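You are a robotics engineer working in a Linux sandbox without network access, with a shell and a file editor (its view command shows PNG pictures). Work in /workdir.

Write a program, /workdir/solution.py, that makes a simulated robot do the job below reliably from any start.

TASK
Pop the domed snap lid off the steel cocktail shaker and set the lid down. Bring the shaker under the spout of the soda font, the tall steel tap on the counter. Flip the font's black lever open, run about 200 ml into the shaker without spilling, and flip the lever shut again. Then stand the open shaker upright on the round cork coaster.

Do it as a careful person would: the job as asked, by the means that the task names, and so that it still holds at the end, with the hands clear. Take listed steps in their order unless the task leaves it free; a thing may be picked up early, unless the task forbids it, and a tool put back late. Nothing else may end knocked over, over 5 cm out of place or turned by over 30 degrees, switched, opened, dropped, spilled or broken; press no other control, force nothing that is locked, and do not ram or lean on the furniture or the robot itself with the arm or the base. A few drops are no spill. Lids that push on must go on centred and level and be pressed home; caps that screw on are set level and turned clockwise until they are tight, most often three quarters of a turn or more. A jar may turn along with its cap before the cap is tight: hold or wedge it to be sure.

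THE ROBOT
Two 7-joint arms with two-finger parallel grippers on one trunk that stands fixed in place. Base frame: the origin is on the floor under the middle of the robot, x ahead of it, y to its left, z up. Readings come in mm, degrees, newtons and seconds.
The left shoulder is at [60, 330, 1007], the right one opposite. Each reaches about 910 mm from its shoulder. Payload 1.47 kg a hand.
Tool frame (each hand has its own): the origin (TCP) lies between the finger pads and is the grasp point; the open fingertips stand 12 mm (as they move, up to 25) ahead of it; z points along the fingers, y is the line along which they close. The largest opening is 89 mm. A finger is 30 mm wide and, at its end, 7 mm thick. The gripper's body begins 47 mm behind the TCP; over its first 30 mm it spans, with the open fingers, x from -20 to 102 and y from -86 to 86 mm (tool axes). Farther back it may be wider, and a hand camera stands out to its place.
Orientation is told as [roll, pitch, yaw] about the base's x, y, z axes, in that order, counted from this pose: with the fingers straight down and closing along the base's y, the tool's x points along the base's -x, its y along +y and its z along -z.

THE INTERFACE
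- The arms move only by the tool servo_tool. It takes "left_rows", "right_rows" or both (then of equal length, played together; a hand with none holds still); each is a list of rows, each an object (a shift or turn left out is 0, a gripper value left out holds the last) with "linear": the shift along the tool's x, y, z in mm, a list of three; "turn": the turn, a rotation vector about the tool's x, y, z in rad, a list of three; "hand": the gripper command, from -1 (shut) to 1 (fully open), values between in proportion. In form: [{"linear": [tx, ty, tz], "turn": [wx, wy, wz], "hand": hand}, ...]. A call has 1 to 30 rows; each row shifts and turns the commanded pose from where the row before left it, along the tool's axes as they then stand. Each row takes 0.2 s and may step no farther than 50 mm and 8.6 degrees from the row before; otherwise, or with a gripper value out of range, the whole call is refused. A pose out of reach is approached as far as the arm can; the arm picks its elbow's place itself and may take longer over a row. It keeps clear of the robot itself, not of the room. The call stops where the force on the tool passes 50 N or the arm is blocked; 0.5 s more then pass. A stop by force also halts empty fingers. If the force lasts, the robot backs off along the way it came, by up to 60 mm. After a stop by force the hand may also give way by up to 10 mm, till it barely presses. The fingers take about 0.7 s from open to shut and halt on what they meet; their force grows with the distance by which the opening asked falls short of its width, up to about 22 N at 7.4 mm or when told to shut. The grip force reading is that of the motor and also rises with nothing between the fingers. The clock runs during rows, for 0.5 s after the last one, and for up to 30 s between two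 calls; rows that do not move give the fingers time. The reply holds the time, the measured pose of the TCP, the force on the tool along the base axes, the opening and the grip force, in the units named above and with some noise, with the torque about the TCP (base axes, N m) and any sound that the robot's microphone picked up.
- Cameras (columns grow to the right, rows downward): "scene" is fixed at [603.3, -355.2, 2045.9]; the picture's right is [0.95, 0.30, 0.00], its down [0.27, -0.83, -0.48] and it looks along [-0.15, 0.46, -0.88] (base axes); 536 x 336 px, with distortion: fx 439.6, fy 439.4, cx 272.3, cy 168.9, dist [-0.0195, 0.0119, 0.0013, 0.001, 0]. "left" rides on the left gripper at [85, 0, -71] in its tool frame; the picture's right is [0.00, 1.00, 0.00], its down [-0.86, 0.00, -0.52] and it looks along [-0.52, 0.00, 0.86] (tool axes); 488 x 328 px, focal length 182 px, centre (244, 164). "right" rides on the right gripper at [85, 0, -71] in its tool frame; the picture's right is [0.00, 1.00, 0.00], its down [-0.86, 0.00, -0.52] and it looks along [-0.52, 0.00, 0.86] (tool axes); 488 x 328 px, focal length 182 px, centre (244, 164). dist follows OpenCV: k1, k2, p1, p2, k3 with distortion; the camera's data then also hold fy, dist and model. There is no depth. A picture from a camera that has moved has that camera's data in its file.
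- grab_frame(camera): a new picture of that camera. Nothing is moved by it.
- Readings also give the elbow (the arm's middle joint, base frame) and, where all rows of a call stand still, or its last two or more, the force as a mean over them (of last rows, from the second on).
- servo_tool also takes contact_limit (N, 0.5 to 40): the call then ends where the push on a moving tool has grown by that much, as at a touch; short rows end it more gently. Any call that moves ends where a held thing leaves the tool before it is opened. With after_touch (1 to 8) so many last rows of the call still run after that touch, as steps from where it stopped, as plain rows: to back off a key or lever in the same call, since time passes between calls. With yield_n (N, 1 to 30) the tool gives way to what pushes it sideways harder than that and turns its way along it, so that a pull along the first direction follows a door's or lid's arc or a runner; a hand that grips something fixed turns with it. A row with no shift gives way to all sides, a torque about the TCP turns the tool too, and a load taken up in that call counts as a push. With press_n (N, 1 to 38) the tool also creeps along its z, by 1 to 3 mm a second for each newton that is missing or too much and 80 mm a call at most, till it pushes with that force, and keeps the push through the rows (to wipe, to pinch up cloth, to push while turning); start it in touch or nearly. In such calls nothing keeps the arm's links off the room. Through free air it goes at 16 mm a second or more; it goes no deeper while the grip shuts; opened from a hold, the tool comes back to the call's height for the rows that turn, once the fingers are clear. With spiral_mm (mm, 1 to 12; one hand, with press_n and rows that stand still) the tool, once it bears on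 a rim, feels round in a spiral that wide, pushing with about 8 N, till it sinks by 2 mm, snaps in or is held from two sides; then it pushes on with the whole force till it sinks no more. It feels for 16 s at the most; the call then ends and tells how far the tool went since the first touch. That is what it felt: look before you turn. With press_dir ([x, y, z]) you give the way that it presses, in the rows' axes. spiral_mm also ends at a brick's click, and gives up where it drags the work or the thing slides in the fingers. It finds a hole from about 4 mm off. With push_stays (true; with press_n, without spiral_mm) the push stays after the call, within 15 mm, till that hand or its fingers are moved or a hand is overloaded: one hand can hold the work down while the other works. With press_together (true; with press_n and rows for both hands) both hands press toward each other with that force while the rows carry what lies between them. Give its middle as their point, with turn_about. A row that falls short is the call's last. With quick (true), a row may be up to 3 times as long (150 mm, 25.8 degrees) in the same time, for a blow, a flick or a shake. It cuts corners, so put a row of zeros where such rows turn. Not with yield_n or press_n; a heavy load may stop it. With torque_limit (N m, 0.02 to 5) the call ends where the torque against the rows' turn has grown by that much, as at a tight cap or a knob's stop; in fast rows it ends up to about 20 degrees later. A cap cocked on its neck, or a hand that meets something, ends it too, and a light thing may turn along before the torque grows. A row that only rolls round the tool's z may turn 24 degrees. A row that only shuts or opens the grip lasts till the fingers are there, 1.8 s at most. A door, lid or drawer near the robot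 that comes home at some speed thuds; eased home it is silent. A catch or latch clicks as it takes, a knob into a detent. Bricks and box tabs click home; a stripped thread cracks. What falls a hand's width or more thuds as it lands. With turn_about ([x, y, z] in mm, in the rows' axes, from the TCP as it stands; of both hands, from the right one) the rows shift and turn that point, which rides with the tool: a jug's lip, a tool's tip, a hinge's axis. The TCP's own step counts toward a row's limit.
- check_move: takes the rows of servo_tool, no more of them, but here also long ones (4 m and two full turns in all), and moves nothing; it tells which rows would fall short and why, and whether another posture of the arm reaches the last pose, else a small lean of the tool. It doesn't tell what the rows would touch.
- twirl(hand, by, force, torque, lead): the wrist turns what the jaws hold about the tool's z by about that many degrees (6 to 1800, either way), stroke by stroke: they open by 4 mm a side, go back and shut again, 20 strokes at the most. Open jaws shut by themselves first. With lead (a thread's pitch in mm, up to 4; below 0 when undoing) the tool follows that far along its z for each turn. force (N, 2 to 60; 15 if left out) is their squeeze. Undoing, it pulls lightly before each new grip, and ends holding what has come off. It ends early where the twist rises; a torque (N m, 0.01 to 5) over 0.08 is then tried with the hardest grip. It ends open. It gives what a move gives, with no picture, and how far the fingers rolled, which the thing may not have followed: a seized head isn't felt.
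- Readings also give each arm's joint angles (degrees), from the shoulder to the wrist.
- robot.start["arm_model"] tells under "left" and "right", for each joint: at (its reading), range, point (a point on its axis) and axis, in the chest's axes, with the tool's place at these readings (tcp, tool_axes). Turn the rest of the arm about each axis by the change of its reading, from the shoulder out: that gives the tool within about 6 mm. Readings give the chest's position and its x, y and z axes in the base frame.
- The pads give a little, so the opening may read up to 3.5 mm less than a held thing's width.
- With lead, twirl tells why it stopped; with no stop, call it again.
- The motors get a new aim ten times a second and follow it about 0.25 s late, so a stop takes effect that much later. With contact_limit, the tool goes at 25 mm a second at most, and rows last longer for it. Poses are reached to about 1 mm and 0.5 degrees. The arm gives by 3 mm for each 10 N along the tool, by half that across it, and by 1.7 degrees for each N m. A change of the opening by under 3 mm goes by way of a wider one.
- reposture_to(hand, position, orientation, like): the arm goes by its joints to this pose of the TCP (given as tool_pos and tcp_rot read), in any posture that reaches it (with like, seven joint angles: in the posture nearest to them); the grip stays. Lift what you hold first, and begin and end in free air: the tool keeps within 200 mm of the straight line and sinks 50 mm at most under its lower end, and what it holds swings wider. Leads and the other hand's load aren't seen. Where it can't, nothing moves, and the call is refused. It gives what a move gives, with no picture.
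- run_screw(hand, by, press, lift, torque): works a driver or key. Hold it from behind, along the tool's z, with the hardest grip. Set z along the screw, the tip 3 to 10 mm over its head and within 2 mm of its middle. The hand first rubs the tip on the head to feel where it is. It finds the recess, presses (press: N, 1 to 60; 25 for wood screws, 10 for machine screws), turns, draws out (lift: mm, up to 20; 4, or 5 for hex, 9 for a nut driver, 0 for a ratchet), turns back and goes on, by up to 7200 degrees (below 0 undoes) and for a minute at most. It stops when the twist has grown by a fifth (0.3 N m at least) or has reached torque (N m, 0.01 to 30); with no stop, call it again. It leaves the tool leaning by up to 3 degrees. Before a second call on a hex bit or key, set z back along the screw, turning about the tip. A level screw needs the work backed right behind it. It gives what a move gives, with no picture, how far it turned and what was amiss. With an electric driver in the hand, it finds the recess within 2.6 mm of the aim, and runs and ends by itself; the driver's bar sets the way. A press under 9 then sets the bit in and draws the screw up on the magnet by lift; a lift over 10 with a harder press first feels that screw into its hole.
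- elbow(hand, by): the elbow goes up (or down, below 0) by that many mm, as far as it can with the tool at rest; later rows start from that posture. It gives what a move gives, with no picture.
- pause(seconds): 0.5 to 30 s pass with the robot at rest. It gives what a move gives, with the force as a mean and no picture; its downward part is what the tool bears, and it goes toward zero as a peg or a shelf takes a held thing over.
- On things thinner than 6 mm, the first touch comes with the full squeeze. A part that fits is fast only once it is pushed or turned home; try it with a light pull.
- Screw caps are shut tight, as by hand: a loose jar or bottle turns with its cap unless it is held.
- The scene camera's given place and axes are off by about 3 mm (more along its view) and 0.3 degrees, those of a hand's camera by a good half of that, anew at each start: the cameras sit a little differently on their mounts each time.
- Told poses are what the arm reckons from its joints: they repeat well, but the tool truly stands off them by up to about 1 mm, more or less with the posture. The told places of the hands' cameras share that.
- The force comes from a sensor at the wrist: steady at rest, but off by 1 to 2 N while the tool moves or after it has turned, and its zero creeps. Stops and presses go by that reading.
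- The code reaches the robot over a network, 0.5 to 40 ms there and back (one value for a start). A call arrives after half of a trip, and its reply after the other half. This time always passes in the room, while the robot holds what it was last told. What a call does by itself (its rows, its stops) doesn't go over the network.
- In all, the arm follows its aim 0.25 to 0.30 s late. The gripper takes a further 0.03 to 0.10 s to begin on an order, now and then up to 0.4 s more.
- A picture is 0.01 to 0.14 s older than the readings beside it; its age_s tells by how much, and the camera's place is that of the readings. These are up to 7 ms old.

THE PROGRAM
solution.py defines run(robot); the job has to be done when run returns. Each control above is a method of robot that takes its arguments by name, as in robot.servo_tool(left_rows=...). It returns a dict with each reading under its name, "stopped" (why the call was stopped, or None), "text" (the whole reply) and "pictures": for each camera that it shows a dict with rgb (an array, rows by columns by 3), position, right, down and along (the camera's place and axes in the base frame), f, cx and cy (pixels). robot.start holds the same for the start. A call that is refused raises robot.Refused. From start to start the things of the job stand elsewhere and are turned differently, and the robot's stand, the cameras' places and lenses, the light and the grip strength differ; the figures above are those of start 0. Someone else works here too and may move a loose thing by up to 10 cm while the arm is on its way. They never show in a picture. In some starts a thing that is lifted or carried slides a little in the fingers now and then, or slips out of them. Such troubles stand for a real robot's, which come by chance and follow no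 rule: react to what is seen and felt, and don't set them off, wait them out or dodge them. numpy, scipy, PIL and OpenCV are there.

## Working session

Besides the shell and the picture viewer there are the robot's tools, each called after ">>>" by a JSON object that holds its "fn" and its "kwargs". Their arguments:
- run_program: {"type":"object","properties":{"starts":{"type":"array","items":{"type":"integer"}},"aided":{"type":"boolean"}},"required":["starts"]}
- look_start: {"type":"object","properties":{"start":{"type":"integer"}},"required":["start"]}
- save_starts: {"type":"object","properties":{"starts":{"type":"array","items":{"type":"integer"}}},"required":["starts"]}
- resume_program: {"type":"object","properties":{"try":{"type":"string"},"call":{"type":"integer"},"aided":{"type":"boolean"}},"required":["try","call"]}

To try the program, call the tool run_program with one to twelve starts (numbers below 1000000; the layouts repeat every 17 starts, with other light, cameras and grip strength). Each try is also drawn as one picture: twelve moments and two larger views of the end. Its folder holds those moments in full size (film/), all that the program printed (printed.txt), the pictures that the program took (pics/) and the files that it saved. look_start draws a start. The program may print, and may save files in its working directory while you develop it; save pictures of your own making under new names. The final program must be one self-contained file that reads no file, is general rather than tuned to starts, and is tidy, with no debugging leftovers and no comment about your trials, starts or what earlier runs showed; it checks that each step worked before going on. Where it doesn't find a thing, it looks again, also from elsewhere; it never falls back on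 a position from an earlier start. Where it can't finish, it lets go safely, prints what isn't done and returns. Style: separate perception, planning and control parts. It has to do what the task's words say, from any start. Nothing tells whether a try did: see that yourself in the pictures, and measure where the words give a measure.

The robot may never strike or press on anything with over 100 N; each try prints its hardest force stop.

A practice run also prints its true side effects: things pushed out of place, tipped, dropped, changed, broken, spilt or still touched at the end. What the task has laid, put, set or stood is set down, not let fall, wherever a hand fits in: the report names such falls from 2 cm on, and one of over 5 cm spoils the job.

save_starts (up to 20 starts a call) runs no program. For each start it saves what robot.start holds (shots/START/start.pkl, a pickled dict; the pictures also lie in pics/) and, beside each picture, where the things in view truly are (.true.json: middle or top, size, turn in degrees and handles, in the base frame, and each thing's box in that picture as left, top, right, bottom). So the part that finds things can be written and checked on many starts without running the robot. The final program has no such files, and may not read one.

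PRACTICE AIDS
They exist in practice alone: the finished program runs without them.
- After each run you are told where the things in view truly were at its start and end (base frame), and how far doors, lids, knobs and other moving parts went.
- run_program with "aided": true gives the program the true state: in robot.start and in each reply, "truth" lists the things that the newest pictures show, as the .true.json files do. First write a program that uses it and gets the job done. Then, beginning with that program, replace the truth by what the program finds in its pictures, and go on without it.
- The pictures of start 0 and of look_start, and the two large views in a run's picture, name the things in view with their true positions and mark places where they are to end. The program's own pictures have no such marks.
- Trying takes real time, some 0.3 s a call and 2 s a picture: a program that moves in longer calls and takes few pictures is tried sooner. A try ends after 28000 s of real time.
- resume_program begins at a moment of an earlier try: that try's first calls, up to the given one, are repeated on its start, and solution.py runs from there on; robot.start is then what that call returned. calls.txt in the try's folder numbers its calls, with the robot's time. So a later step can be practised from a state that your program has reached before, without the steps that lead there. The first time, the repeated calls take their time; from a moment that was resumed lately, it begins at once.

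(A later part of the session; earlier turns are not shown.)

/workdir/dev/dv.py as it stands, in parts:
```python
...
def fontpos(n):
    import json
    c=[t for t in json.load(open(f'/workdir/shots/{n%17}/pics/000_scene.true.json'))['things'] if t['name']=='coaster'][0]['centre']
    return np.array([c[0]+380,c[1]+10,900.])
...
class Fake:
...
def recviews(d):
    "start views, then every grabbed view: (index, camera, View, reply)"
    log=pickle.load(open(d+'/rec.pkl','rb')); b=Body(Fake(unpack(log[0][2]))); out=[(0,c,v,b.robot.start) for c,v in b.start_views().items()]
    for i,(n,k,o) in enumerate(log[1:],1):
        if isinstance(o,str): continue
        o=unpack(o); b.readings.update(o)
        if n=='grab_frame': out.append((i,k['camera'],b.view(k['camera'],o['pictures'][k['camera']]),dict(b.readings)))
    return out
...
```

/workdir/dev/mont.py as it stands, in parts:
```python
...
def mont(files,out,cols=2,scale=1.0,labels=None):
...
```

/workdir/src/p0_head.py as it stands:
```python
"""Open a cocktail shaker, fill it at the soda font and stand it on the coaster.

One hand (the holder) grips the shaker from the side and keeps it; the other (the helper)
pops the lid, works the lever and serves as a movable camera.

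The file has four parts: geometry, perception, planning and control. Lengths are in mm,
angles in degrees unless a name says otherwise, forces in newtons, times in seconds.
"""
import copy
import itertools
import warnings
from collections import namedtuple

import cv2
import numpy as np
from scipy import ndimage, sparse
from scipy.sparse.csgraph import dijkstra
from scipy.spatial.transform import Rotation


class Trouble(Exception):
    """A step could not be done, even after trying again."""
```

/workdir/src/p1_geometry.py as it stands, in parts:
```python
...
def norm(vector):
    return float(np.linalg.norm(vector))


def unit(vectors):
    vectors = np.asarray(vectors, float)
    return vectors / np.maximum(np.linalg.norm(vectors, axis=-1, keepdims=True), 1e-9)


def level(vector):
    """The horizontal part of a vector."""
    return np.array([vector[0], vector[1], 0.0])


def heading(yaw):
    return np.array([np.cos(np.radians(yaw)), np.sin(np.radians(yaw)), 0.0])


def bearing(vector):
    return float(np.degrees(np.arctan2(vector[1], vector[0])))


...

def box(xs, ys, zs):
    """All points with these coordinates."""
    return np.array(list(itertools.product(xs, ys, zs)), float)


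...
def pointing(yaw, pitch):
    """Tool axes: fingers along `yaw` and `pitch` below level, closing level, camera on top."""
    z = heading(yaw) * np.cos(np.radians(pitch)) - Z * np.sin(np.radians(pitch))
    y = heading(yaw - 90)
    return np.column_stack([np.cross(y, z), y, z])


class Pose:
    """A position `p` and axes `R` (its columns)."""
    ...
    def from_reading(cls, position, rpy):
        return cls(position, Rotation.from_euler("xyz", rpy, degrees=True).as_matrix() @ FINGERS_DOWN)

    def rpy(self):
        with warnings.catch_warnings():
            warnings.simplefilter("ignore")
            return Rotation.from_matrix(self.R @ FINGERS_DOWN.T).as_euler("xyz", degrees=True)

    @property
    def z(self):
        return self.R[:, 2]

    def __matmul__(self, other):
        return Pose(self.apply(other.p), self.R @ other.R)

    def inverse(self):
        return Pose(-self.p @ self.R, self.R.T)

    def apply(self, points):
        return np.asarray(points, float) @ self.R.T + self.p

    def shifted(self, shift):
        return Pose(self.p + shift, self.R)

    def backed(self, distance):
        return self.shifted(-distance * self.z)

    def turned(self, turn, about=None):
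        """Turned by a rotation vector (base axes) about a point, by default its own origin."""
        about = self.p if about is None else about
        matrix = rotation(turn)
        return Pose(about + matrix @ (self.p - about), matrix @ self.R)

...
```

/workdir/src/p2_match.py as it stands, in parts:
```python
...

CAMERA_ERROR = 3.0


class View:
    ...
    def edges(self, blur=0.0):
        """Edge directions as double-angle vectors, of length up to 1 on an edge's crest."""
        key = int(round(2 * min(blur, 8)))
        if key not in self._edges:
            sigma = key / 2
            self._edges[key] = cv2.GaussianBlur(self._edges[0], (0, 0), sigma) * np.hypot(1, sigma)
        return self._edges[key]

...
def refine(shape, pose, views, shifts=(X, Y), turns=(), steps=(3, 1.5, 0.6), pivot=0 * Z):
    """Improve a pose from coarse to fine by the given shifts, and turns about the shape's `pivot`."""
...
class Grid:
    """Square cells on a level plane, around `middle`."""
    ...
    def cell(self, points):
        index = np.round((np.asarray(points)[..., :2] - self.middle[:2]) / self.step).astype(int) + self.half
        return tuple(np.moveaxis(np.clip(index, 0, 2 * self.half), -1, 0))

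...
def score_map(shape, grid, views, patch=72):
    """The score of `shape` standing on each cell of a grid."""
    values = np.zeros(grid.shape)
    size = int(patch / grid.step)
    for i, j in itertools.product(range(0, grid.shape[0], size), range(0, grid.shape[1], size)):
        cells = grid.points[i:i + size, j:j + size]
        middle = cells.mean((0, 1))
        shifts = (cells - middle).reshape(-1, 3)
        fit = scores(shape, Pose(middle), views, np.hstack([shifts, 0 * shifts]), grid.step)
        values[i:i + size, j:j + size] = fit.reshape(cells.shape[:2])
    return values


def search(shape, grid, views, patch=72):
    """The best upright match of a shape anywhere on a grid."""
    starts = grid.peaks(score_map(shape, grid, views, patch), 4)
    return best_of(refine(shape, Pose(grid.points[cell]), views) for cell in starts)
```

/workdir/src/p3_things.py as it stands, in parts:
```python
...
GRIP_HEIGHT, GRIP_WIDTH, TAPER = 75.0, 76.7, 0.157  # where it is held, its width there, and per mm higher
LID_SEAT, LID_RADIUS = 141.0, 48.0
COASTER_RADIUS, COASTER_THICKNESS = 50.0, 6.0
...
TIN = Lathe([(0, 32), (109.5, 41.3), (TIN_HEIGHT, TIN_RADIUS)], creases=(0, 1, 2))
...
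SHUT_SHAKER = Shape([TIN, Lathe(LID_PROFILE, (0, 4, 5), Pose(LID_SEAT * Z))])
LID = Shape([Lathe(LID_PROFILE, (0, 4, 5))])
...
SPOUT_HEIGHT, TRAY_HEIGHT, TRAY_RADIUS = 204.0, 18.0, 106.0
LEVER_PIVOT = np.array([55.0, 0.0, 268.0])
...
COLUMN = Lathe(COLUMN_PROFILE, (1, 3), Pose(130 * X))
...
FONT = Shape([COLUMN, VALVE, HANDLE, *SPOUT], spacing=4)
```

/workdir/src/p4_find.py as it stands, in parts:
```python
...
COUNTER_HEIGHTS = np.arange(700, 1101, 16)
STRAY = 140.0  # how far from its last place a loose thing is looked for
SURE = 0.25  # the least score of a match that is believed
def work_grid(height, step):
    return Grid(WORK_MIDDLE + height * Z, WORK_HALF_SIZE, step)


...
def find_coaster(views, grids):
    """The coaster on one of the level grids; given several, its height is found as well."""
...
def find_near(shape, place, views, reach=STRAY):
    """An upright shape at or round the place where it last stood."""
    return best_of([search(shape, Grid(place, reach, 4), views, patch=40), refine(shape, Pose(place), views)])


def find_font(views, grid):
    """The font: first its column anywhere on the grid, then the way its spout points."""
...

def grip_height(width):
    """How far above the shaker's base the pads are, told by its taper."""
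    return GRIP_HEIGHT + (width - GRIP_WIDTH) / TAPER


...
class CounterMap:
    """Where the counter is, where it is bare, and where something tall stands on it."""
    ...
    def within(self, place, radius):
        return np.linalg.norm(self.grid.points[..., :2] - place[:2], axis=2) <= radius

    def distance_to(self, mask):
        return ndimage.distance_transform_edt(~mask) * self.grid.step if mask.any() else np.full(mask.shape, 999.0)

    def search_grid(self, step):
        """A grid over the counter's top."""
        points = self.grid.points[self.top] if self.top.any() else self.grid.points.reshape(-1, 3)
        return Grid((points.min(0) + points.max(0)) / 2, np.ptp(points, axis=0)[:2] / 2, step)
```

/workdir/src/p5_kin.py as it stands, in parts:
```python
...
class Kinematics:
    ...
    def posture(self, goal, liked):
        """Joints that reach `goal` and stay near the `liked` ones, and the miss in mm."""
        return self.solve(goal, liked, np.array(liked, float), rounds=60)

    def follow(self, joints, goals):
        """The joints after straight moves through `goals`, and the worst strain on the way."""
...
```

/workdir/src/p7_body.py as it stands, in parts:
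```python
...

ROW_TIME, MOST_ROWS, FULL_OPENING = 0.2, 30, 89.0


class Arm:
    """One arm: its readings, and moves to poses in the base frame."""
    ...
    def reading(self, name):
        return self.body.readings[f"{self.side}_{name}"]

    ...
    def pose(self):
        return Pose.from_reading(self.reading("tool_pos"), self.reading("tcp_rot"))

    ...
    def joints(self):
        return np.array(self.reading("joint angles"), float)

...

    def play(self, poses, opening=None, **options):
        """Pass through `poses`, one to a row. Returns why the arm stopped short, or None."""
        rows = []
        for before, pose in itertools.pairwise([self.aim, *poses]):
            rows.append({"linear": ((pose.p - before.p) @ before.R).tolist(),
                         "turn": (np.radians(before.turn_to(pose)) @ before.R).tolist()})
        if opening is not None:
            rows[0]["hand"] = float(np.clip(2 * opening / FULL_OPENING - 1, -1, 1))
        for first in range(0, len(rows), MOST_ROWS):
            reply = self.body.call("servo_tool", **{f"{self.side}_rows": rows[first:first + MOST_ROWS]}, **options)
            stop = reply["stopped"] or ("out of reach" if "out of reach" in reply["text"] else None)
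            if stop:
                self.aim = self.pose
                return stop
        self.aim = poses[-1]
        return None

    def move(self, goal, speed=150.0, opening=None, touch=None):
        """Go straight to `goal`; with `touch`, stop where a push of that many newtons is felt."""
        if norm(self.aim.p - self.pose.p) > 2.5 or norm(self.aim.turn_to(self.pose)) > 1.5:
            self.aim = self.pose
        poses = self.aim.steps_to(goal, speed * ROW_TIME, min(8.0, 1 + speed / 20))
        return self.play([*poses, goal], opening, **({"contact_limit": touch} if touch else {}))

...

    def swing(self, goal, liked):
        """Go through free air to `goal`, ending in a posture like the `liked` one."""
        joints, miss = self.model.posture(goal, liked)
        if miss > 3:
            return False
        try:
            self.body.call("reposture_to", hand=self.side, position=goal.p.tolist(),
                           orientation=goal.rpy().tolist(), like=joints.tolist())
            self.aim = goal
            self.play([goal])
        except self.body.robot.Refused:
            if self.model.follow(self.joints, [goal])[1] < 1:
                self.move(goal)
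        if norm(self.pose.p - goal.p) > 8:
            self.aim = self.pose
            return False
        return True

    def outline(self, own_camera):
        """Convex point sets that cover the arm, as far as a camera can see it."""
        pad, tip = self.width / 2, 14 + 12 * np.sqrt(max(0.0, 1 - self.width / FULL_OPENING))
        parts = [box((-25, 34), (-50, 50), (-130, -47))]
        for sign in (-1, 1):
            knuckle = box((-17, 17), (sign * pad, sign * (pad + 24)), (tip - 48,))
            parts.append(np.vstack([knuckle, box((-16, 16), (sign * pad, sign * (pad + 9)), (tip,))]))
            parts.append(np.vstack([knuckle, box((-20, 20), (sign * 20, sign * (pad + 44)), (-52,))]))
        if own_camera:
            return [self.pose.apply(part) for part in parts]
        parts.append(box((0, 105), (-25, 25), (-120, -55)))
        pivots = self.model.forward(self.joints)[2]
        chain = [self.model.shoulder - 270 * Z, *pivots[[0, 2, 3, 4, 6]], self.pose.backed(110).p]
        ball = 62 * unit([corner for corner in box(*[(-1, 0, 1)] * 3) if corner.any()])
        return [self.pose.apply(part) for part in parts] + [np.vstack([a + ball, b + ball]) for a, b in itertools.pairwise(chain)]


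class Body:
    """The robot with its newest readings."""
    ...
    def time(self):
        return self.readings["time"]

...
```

View /workdir/view/m.png

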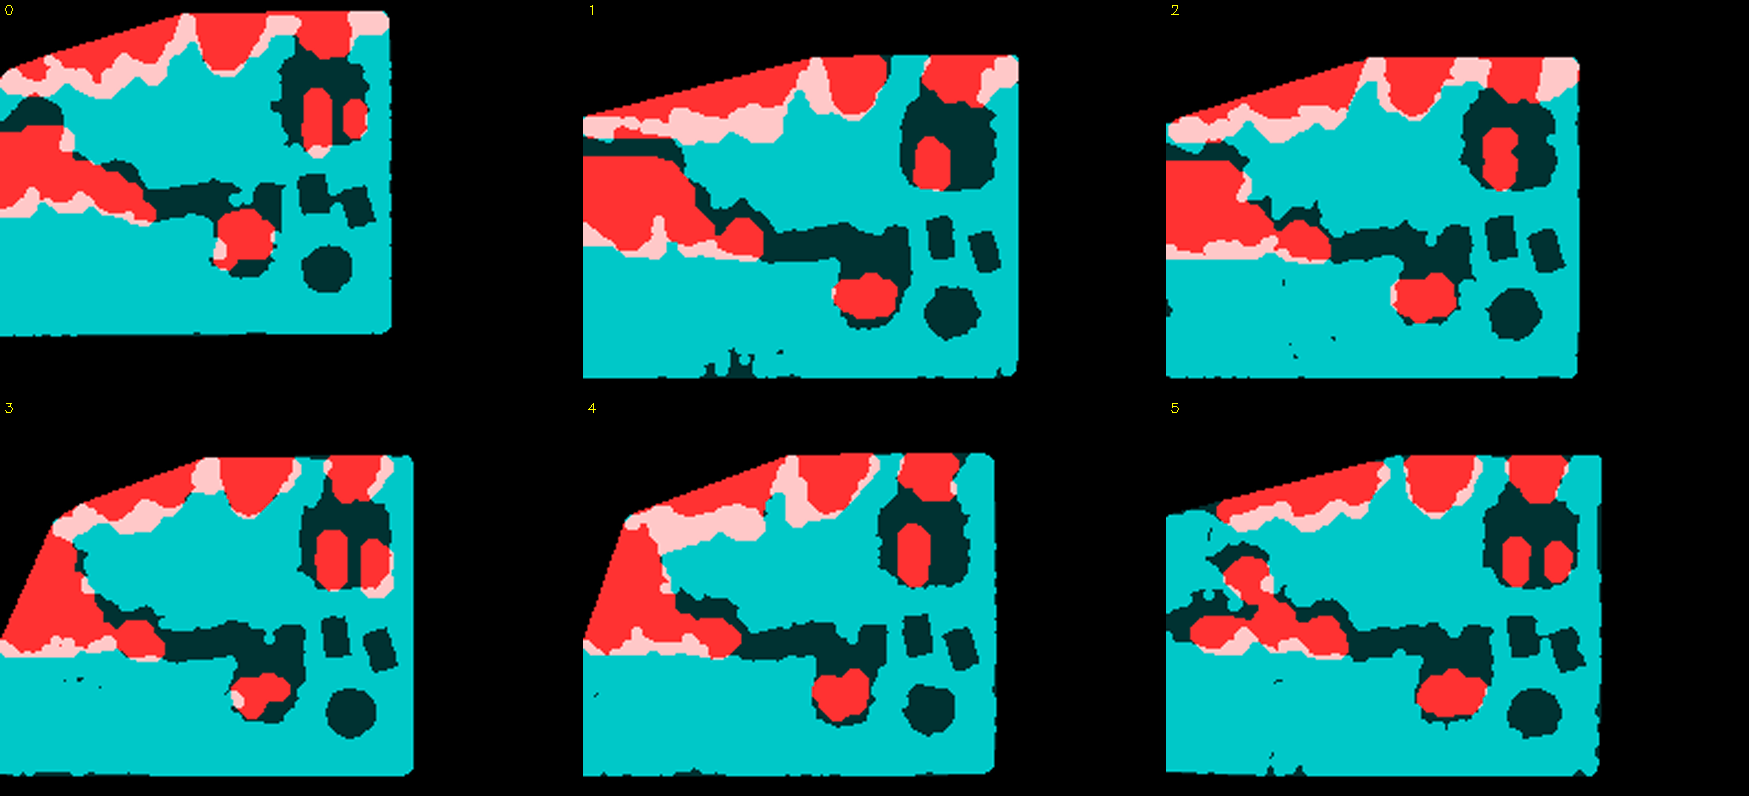

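```bash
cd /workdir; python3 - <<'E'
import re
p='src/p0_head.py'; s=open(p).read()
s=s.replace("from scipy import ndimage, sparse\nfrom scipy.sparse.csgraph import dijkstra\n","from scipy import ndimage\n"); open(p,'w').write(s)
p='src/p1_geometry.py'; s=open(p).read()
s=s.replace('''def heading(yaw):
    return np.array([np.cos(np.radians(yaw)), np.sin(np.radians(yaw)), 0.0])
''','''def heading(yaw):
    return np.stack([np.cos(np.radians(yaw)), np.sin(np.radians(yaw)), 0.0 * yaw], -1)
''')
s=s.replace('''def box(xs''','''def distance_to_line(points, start, end):
    """Horizontal distances of points from the stretch between `start` and `end`."""
    offset, along = (points - start)[..., :2], (end - start)[..., :2]
    share = np.clip((offset * along).sum(-1) / np.maximum((along * along).sum(-1), 1e-6), 0, 1)
    return np.linalg.norm(offset - share[..., None] * along, axis=-1)


def box(xs''')
open(p,'w').write(s)
p='src/p2_match.py'; s=open(p).read()
s=s.replace('''            values[i:i + size, j:j + size] = fit.reshape(cells.shape[:2])
    return values''','''XX''')
s=s.replace('''        values[i:i + size, j:j + size] = fit.reshape(cells.shape[:2])
    return values''','''        values[i:i + size, j:j + size] = fit.reshape(cells.shape[:2])
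    for view in views:
        values[np.linalg.norm(grid.points + 100 * Z - view.eye, axis=2) < HAND_ROOM] = 0
    return values''')
s=s.replace("CAMERA_ERROR = 3.0\n","CAMERA_ERROR = 3.0\nHAND_ROOM = 150.0  # nothing is searched for this near to a camera: the hand is there\n")
open(p,'w').write(s)
p='src/p4_find.py'; s=open(p).read()
s=s.rstrip()+'''


class Scene:
    """Where the things of the job stand. Positions are those of their undersides."""

    def __init__(self, views, newest):
        coaster = find_coaster(views, [work_grid(height, 8) for height in COUNTER_HEIGHTS])
        self.map = CounterMap(views, coaster.pose.p)
        grid = self.map.search_grid(6)
        shaker, font = search(SHUT_SHAKER, grid, newest), find_font(newest, grid)
        found = {"coaster": coaster, "shaker": shaker, "font": font}
        self.missing = [name for name, match in found.items() if match.score < SURE]
        self.coaster, self.shaker, self.font, self.lid = coaster.pose.p, shaker.pose.p, font.pose, None
        self.shaker_shape = SHUT_SHAKER
        self.height = coaster.pose.p[2]
        for place, radius in (self.shaker, 90), (self.coaster, 70), (self.font.p, TRAY_RADIUS + 10):
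            self.map.tall &= ~self.map.within(place, radius)
        self.map.tall |= self.map.within(self.font.apply(COLUMN.place.p), COLUMN.radii.max())

    def on_counter(self, place):
        return level(place) + self.height * Z

    def correct_height(self, height):
        self.height = height
        self.coaster, self.font = self.on_counter(self.coaster), Pose(self.on_counter(self.font.p), self.font.R)

    def obstacles(self):
        return self.map.tall if self.lid is None else self.map.tall | self.map.within(self.lid, LID_RADIUS - 8)

    def footing(self, place):
        """The nearest spot where the shaker can stand flat: on the tray, the coaster or the counter."""
        for middle, top, inner, outer in ((self.font.p, TRAY_HEIGHT, 40, TRAY_RADIUS + 35),
                                          (self.coaster, COASTER_THICKNESS, 15, COASTER_RADIUS + 35)):
            offset = level(place - middle)
            if norm(offset) < (inner + outer) / 2:
                return middle + unit(offset) * min(norm(offset), inner) + top * Z
            if norm(offset) < outer:
                return middle + unit(offset) * outer
        return self.on_counter(place)

    def sight_shaker(self, views, reach=STRAY):
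        match = find_near(self.shaker_shape, self.shaker, views, reach)
        if match.score >= SURE:
            self.shaker = match.pose.p
        return match.score >= SURE

    def sight_coaster(self, views):
        match = find_coaster(views, [Grid(self.coaster, STRAY + 2 * COASTER_RADIUS, 4)])
        if match.score >= SURE:
            self.coaster = match.pose.p
        return match.score >= SURE

    def sight_font(self, views):
        match = refine(FONT, self.font, views, (X, Y), (0.4 * Z,), steps=(2, 1, 0.5))
        if match.score >= SURE:
            self.font = match.pose
        return match.score >= SURE

    def sight_lid(self, views, around):
        """Look for the lid standing on the counter."""
        match = find_near(LID, self.on_counter(around), views, 200)
        self.lid = match.pose.p if match.score >= SURE + 0.08 else None
        return self.lid is not None


'''
s=s.replace('''def grip_height(width):''','''def shaker_hull(pose):
    """A convex point set that covers the open shaker."""
    ring = heading(np.arange(0.0, 360, 30))
    return pose.apply(np.vstack([(TIN.radii[i] + 6) * ring + TIN.heights[i] * Z for i in (0, -1)]))


def grip_height(width):''')
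open(p,'w').write(s)
p='src/p7_body.py'; s=open(p).read()
s=s.replace("ball = 62 *","ball = 70 *")
s=s.replace('''    def play(self''','''    @property
    def force(self):
        return np.array(self.reading("contact_force"), float)

    def play(self''')
s=s.replace('''    def swing(self''','''    def clasp(self):
        """Shut the fingers, and give way sideways till both press alike."""
        across = self.aim.R[:, 1]
        unloaded = self.force
        self.grip(0)
        for _ in range(3):
            push = (self.force - unloaded) @ across
            if abs(push) < TOUCH:
                break
            self.play([self.aim.shifted(SIDE_GIVE * push * across)] * 2)
        return self.width

    def travel(self, goal, liked):
        """Go through free air to `goal`: straight if that is easy, else by way of the joints."""
        if self.model.follow(self.joints, [goal])[1] < 1 and not self.move(goal):
            return
        if not self.swing(goal, liked):
            raise Trouble(f"the {self.side} arm can't get to where it is needed")

    def swing(self''')
s=s.replace("ROW_TIME, MOST_ROWS, FULL_OPENING = 0.2, 30, 89.0\n","ROW_TIME, MOST_ROWS, FULL_OPENING = 0.2, 30, 89.0\nSIDE_GIVE = 0.15  # mm that the arm gives sideways for each newton\nTOUCH = 3.0  # the push at which a careful move stops\n")
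open(p,'w').write(s)
E
cat > src/p6_plan.py <<'E'
# ======================================================================================
# Planning: where to look, grip, carry and put down
# ======================================================================================

HOLDER_POSTURE = np.array([75, 28, -90, 145, 95, 110, -145.0])  # suits a level hand
HELPER_POSTURE = np.array([45, 5, -10, 95, 0, 45, 10.0])  # suits a hand that points forward and down
LOOKOUTS = [  # poses of the holder and the helper from which the whole workspace is in view
    (Pose((440, 330, 1270), pointing(-68, 15)), Pose((440, -320, 1320), pointing(60, 27))),
    (Pose((420, 260, 1380), pointing(-40, 35)), Pose((420, -150, 1400), pointing(25, 40))),
    (Pose((400, 430, 1330), pointing(-25, 20)), Pose((400, -400, 1330), pointing(20, 20))),
]
STANDOFF, HOVER = 110.0, 170.0  # how far behind a grip, and how far above that, a hand waits
ENTRY = 150.0  # the straight way in under the spout
CARRY_HEIGHT = TRAY_HEIGHT + 13.0
STRIDE = 25.0  # the grip is checked each time the shaker has gone this far
GRIP_SLANT, FONT_SLANT = 55.0, 20.0  # liked angles between the holder's fingers and the line from its shoulder
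HAND_DISCS = np.array([(0, 45), (70, 70), (130, 50), (195, 50), (260, 50)])  # distance behind the shaker, radius
KNOB_GRIP, LEVER_GRIP = 68.5, 92.0  # heights of the grasp above the lid's underside and the lever's pivot
LEVER_OPEN, LEVER_SHUT = 39.5, -1.5


def side_grip(place, yaw):
    """The holder's pose for gripping a shaker that stands at `place`."""
    return Pose(place + GRIP_HEIGHT * Z, pointing(yaw, 5)).backed(2)


def shortfall(room, wanted, scale):
    return (np.maximum(wanted - room, 0) / scale) ** 2


class Planner:
    def __init__(self, scene, holder, helper):
        self.scene, self.holder, self.helper = scene, holder, helper

    def _crowding(self):
        """A function that rates shaker places and hand yaws by how near they come to obstacles and edges."""
        counter = self.scene.map
        room, inland = counter.distance_to(self.scene.obstacles()), counter.distance_to(~counter.top)

        def crowding(places, yaws):
            discs = places[:, None] - HAND_DISCS[:, :1] * heading(yaws)[:, None]
            near = shortfall(room[counter.grid.cell(discs)], HAND_DISCS[:, 1] + 20, 15).sum(1)
            return float((near + shortfall(inland[counter.grid.cell(places)], 60, 20)).mean())

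        return crowding

    def liked_yaw(self, place, slant):
        return bearing(place - self.holder.shoulder) - slant

    def holding_yaw(self, place, slant, joints=None):
        """From which side the holder holds the shaker at `place`; with `joints`, it comes from those."""
        crowding, liked = self._crowding(), self.liked_yaw(place, slant)

        def cost(yaw):
            grip = side_grip(place, yaw)
            start = self.holder.posture(grip, HOLDER_POSTURE)[0] if joints is None else joints
            strain = self.holder.follow(start, [grip, grip.backed(STANDOFF)])[1]
            places = np.array([place, place - STANDOFF * heading(yaw)])
            return strain + crowding(places, np.full(2, yaw)) + abs(yaw - liked) / 100

        return min(liked + np.arange(-30, 41, 10), key=cost)

    def hover(self, yaw):
        """Where the holder waits above its way to the shaker, and a posture that leads on from there."""
        grip = side_grip(self.scene.shaker, yaw)
        way_back = [grip.backed(STANDOFF), grip.backed(STANDOFF).shifted(HOVER * Z)]
        return way_back[-1], self.holder.follow(self.holder.posture(grip, HOLDER_POSTURE)[0], way_back)[0]

    def route(self, start, start_yaw, goal, goal_yaw):
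        """Stations (place, yaw) for carrying the shaker, bowed round what stands in the way."""
        crowding, aside = self._crowding(), np.cross(Z, unit(level(goal - start)))

        def stations(bow, wave):
            share = np.linspace(0, 1, 101)
            offset = bow * np.sin(np.pi * share) + wave * np.sin(2 * np.pi * share)
            places = start + share[:, None] * (goal - start) + offset[:, None] * aside
            run = np.r_[0, np.cumsum(np.linalg.norm(np.diff(places, axis=0), axis=1))]
            count = int(max(run[-1] / STRIDE, abs(goal_yaw - start_yaw) / 8)) + 1
            picked = np.searchsorted(run + share, (run[-1] + 1) * np.linspace(0, 1, count + 1)[1:] - 1e-6)
            places, yaws = places[picked], start_yaw + share[picked] * (goal_yaw - start_yaw)
            return crowding(places, yaws) + run[-1] / 400, list(zip(places, yaws))

        options = [stations(bow, wave) for bow in range(-160, 161, 20) for wave in range(-80, 81, 20)]
        return min(options, key=lambda option: option[0])[1]

    def lid_place(self, yaw):
        """A bare spot near the shaker, which is held at `yaw`, and out of its later way."""
        scene, counter = self.scene, self.scene.map
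        cells = counter.grid.points
        entry = scene.font.p - ENTRY * heading(self.liked_yaw(scene.font.p, FONT_SLANT))
        hand_at_coaster = scene.coaster - 300 * heading(self.liked_yaw(scene.coaster, GRIP_SLANT))
        lanes = itertools.pairwise([scene.shaker, entry, scene.font.p, entry, scene.coaster, hand_at_coaster])
        aside = np.min([distance_to_line(cells, *lane) for lane in lanes], 0)
        room = counter.distance_to(~counter.bare | counter.within(scene.coaster, COASTER_RADIUS))
        reach = np.linalg.norm((cells - self.helper.shoulder)[..., :2], axis=2)
        wrists = cells + 150 * (self.helper.shoulder - cells) / reach[..., None].clip(1)
        holder = [scene.shaker - back * heading(yaw) for back in (0, 80, 160, 240)]
        apart = np.min([distance_to_line(point, cells, wrists) for point in holder], 0)
        cost = (np.linalg.norm(cells - scene.shaker, axis=2) / 150
                + shortfall(room, LID_RADIUS + 10, 6) + shortfall(aside, 105, 25)
                + shortfall(counter.distance_to(~counter.top), 120, 50))
        cost[(apart < 125) | (reach < 320) | (reach > 780) | (room < 25)] = np.inf
        if np.isinf(cost.min()):
            raise Trouble("there is no room for the lid")
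        return scene.on_counter(cells[np.unravel_index(cost.argmin(), cost.shape)])

    def knob_grip(self, lid):
        """The helper's pose for gripping the knob of a lid whose underside is at `lid`."""
        yaw = bearing(lid - self.helper.shoulder)
        return Pose(lid + KNOB_GRIP * Z - 5 * heading(yaw), pointing(yaw, 55))

    def overhead(self, place):
        """The helper's pose for looking straight down on `place`."""
        return Pose(place + 300 * Z, pointing(bearing(place - self.helper.shoulder), 55)).backed(30)

    def _easiest(self, ways):
        """Of several lists of poses, given in the order of liking, the one that suits the helper best."""
        def cost(numbered):
            rank, way = numbered
            return self.helper.follow(self.helper.posture(way[0], HELPER_POSTURE)[0], way)[1] + 0.05 * rank

        return min(enumerate(ways), key=cost)[1]

    def aslant(self, place):
        """The helper's pose for looking at `place` from the side, under a shaker that is held over it."""
        radial = bearing(place - self.helper.shoulder)
        return self._easiest([[Pose(place + up * Z - back * heading(radial + turn), pointing(radial + turn, pitch))]
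                              for back, up, pitch in ((130, 260, 40), (90, 290, 50)) for turn in (0, 20, 40)])[0]

    def lever_turned(self, pose, by):
        """A pose that has gone along with the lever as it opened `by` degrees."""
        font = self.scene.font
        return pose.turned(-by * font.R[:, 1], font.apply(LEVER_PIVOT))

    def lever_grip(self):
        """The helper's pose for gripping the shut lever."""
        handle = self.scene.font.apply(LEVER_PIVOT + LEVER_GRIP * Z)
        facing = bearing(self.scene.font.R[:, 0])
        yaw = facing + np.clip(0.8 * (bearing(handle - self.helper.shoulder) - facing), -35, 35)
        grips = [Pose(handle, pointing(yaw, pitch)).backed(5) for pitch in (20, 15, 10, 5)]
        return self._easiest([[grip.backed(STANDOFF), grip, self.lever_turned(grip, LEVER_OPEN)] for grip in grips])[1]


E
cat > dev/w2.py <<'E'
exec(open('/workdir/dev/dv.py').read())
import time,os
np.set_printoptions(suppress=True,precision=0,linewidth=200); ims=[]
for n in(4,7,11,12,13,16):
    F=fontpos(n); d=F-[710,-20,900]
    R=recviews(f'runs/011_start{n}'); V=[v for _,_,v,_ in R]; b=Body(Fake(R[0][3])); t=time.time()
    sc=Scene(V,V[3:]); P=Planner(sc,b.left.model,b.right.model); t=time.time()
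    yaw=P.holding_yaw(sc.shaker,GRIP_SLANT); hov,q=P.hover(yaw); lid=P.lid_place(yaw); sc.lid=lid
    L=b.left.model; q0,s0=L.follow(q,[side_grip(sc.shaker,yaw).backed(110),side_grip(sc.shaker,yaw)])
    yf=P.holding_yaw(sc.font.p,FONT_SLANT,q0); ent=sc.font.p-ENTRY*heading(yf)
    r1=P.route(sc.shaker,yaw,ent,yf)+P.route(ent,yf,sc.font.p,yf); q1,s1=L.follow(q0,[side_grip(p+31*Z,y) for p,y in r1])
    yc=P.holding_yaw(sc.coaster,GRIP_SLANT,q1); r2=P.route(sc.font.p,yf,ent,yf)+P.route(ent,yf,sc.coaster,yc); q2,s2=L.follow(q1,[side_grip(p+31*Z,y) for p,y in r2]+[side_grip(sc.coaster,yc).backed(110)])
    lg=P.lever_grip(); a=P.aslant(sc.coaster); H=b.right.model
    print(n,d,'yaws %.0f %.0f %.0f'%(yaw,yf,yc),'strain %.2f %.2f %.2f'%(s0,s1,s2),'lid',lid-d,'lever',lg.rpy(),'aslant',a.p-sc.coaster,a.rpy(),H.posture(a,HELPER_POSTURE)[0],q2,round(time.time()-t,1))
    M=sc.map; im=np.dstack([M.bare*150+M.top*50,M.bare*150+M.top*50,sc.obstacles()*255]).astype(np.uint8)
    for p,y in r1+r2:
        i,j=M.grid.cell(p); cv2.circle(im,(int(j),int(i)),1,(255,255,255),-1)
    for p,y in ((sc.shaker,yaw),(sc.font.p,yf),(sc.coaster,yc)):
        for bk,r in HAND_DISCS:
            i,j=M.grid.cell(p-bk*heading(y)); cv2.circle(im,(int(j),int(i)),int(r/5),(0,255,255),1)
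    ims.append(im[::-1,::-1].copy())
mont(ims,'view/m.png',3,2.2)
E
python3 dev/w2.py
```

```text
4 [100. -50.   0.] yaws -83 -68 -103 strain 0.01 0.00 0.00 lid [260.  90. 898.] lever [   0.   70. -166.] aslant [ -77. -105.  260.] [   0.   50. -126.] [ 35. -64. -16. 150.  13.  49. -37.] [  64.   30.  -64.  125.   97.  112. -140.] 0.4
7 [   0. -150.    0.] yaws -91 -68 -137 strain 0.03 0.03 0.01 lid [270.  75. 896.] lever [   0.   70. -169.] aslant [-88. -96. 260.] [   0.   50. -132.] [  9. -89. -17. 153.  16.  78. -43.] [  64.   58.  -61.   88.  109.  136. -130.] 0.4
11 [   0. -100.    0.] yaws -86 -65 -135 strain 0.20 0.10 0.02 lid [270.  80. 899.] lever [   0.   70. -167.] aslant [ -72. -108.  260.] [   0.   50. -124.] [ 22. -84. -16. 153.  16.  72. -41.] [  66.   55.  -66.   98.  102.  140. -137.] 0.4
12 [   0. -100.    0.] yaws -86 -65 -135 strain 0.22 0.11 0.01 lid [270.  80. 902.] lever [   0.   70. -167.] aslant [ -72. -108.  260.] [   0.   50. -124.] [ 22. -84. -16. 152.  16.  73. -41.] [  66.   55.  -67.   98.  103.  140. -137.] 0.4
13 [   0. -100.    0.] yaws -86 -65 -144 strain 0.22 0.09 0.00 lid [275.  75. 900.] lever [   0.   70. -167.] aslant [ -72. -108.  260.] [   0.   50. -124.] [ 23. -84. -16. 153.  16.  71. -41.] [  57.   60.  -60.   81.  103.  144. -134.] 0.4
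16 [   0. -150.    0.] yaws -90 -67 -147 strain 0.06 0.03 0.02 lid [270.  85. 900.] lever [   0.   70. -170.] aslant [-84. -99. 260.] [   0.   50. -130.] [ 12. -88. -17. 152.  16.  78. -43.] [  57.   65.  -59.   70.  112.  141. -126.] 0.4
```

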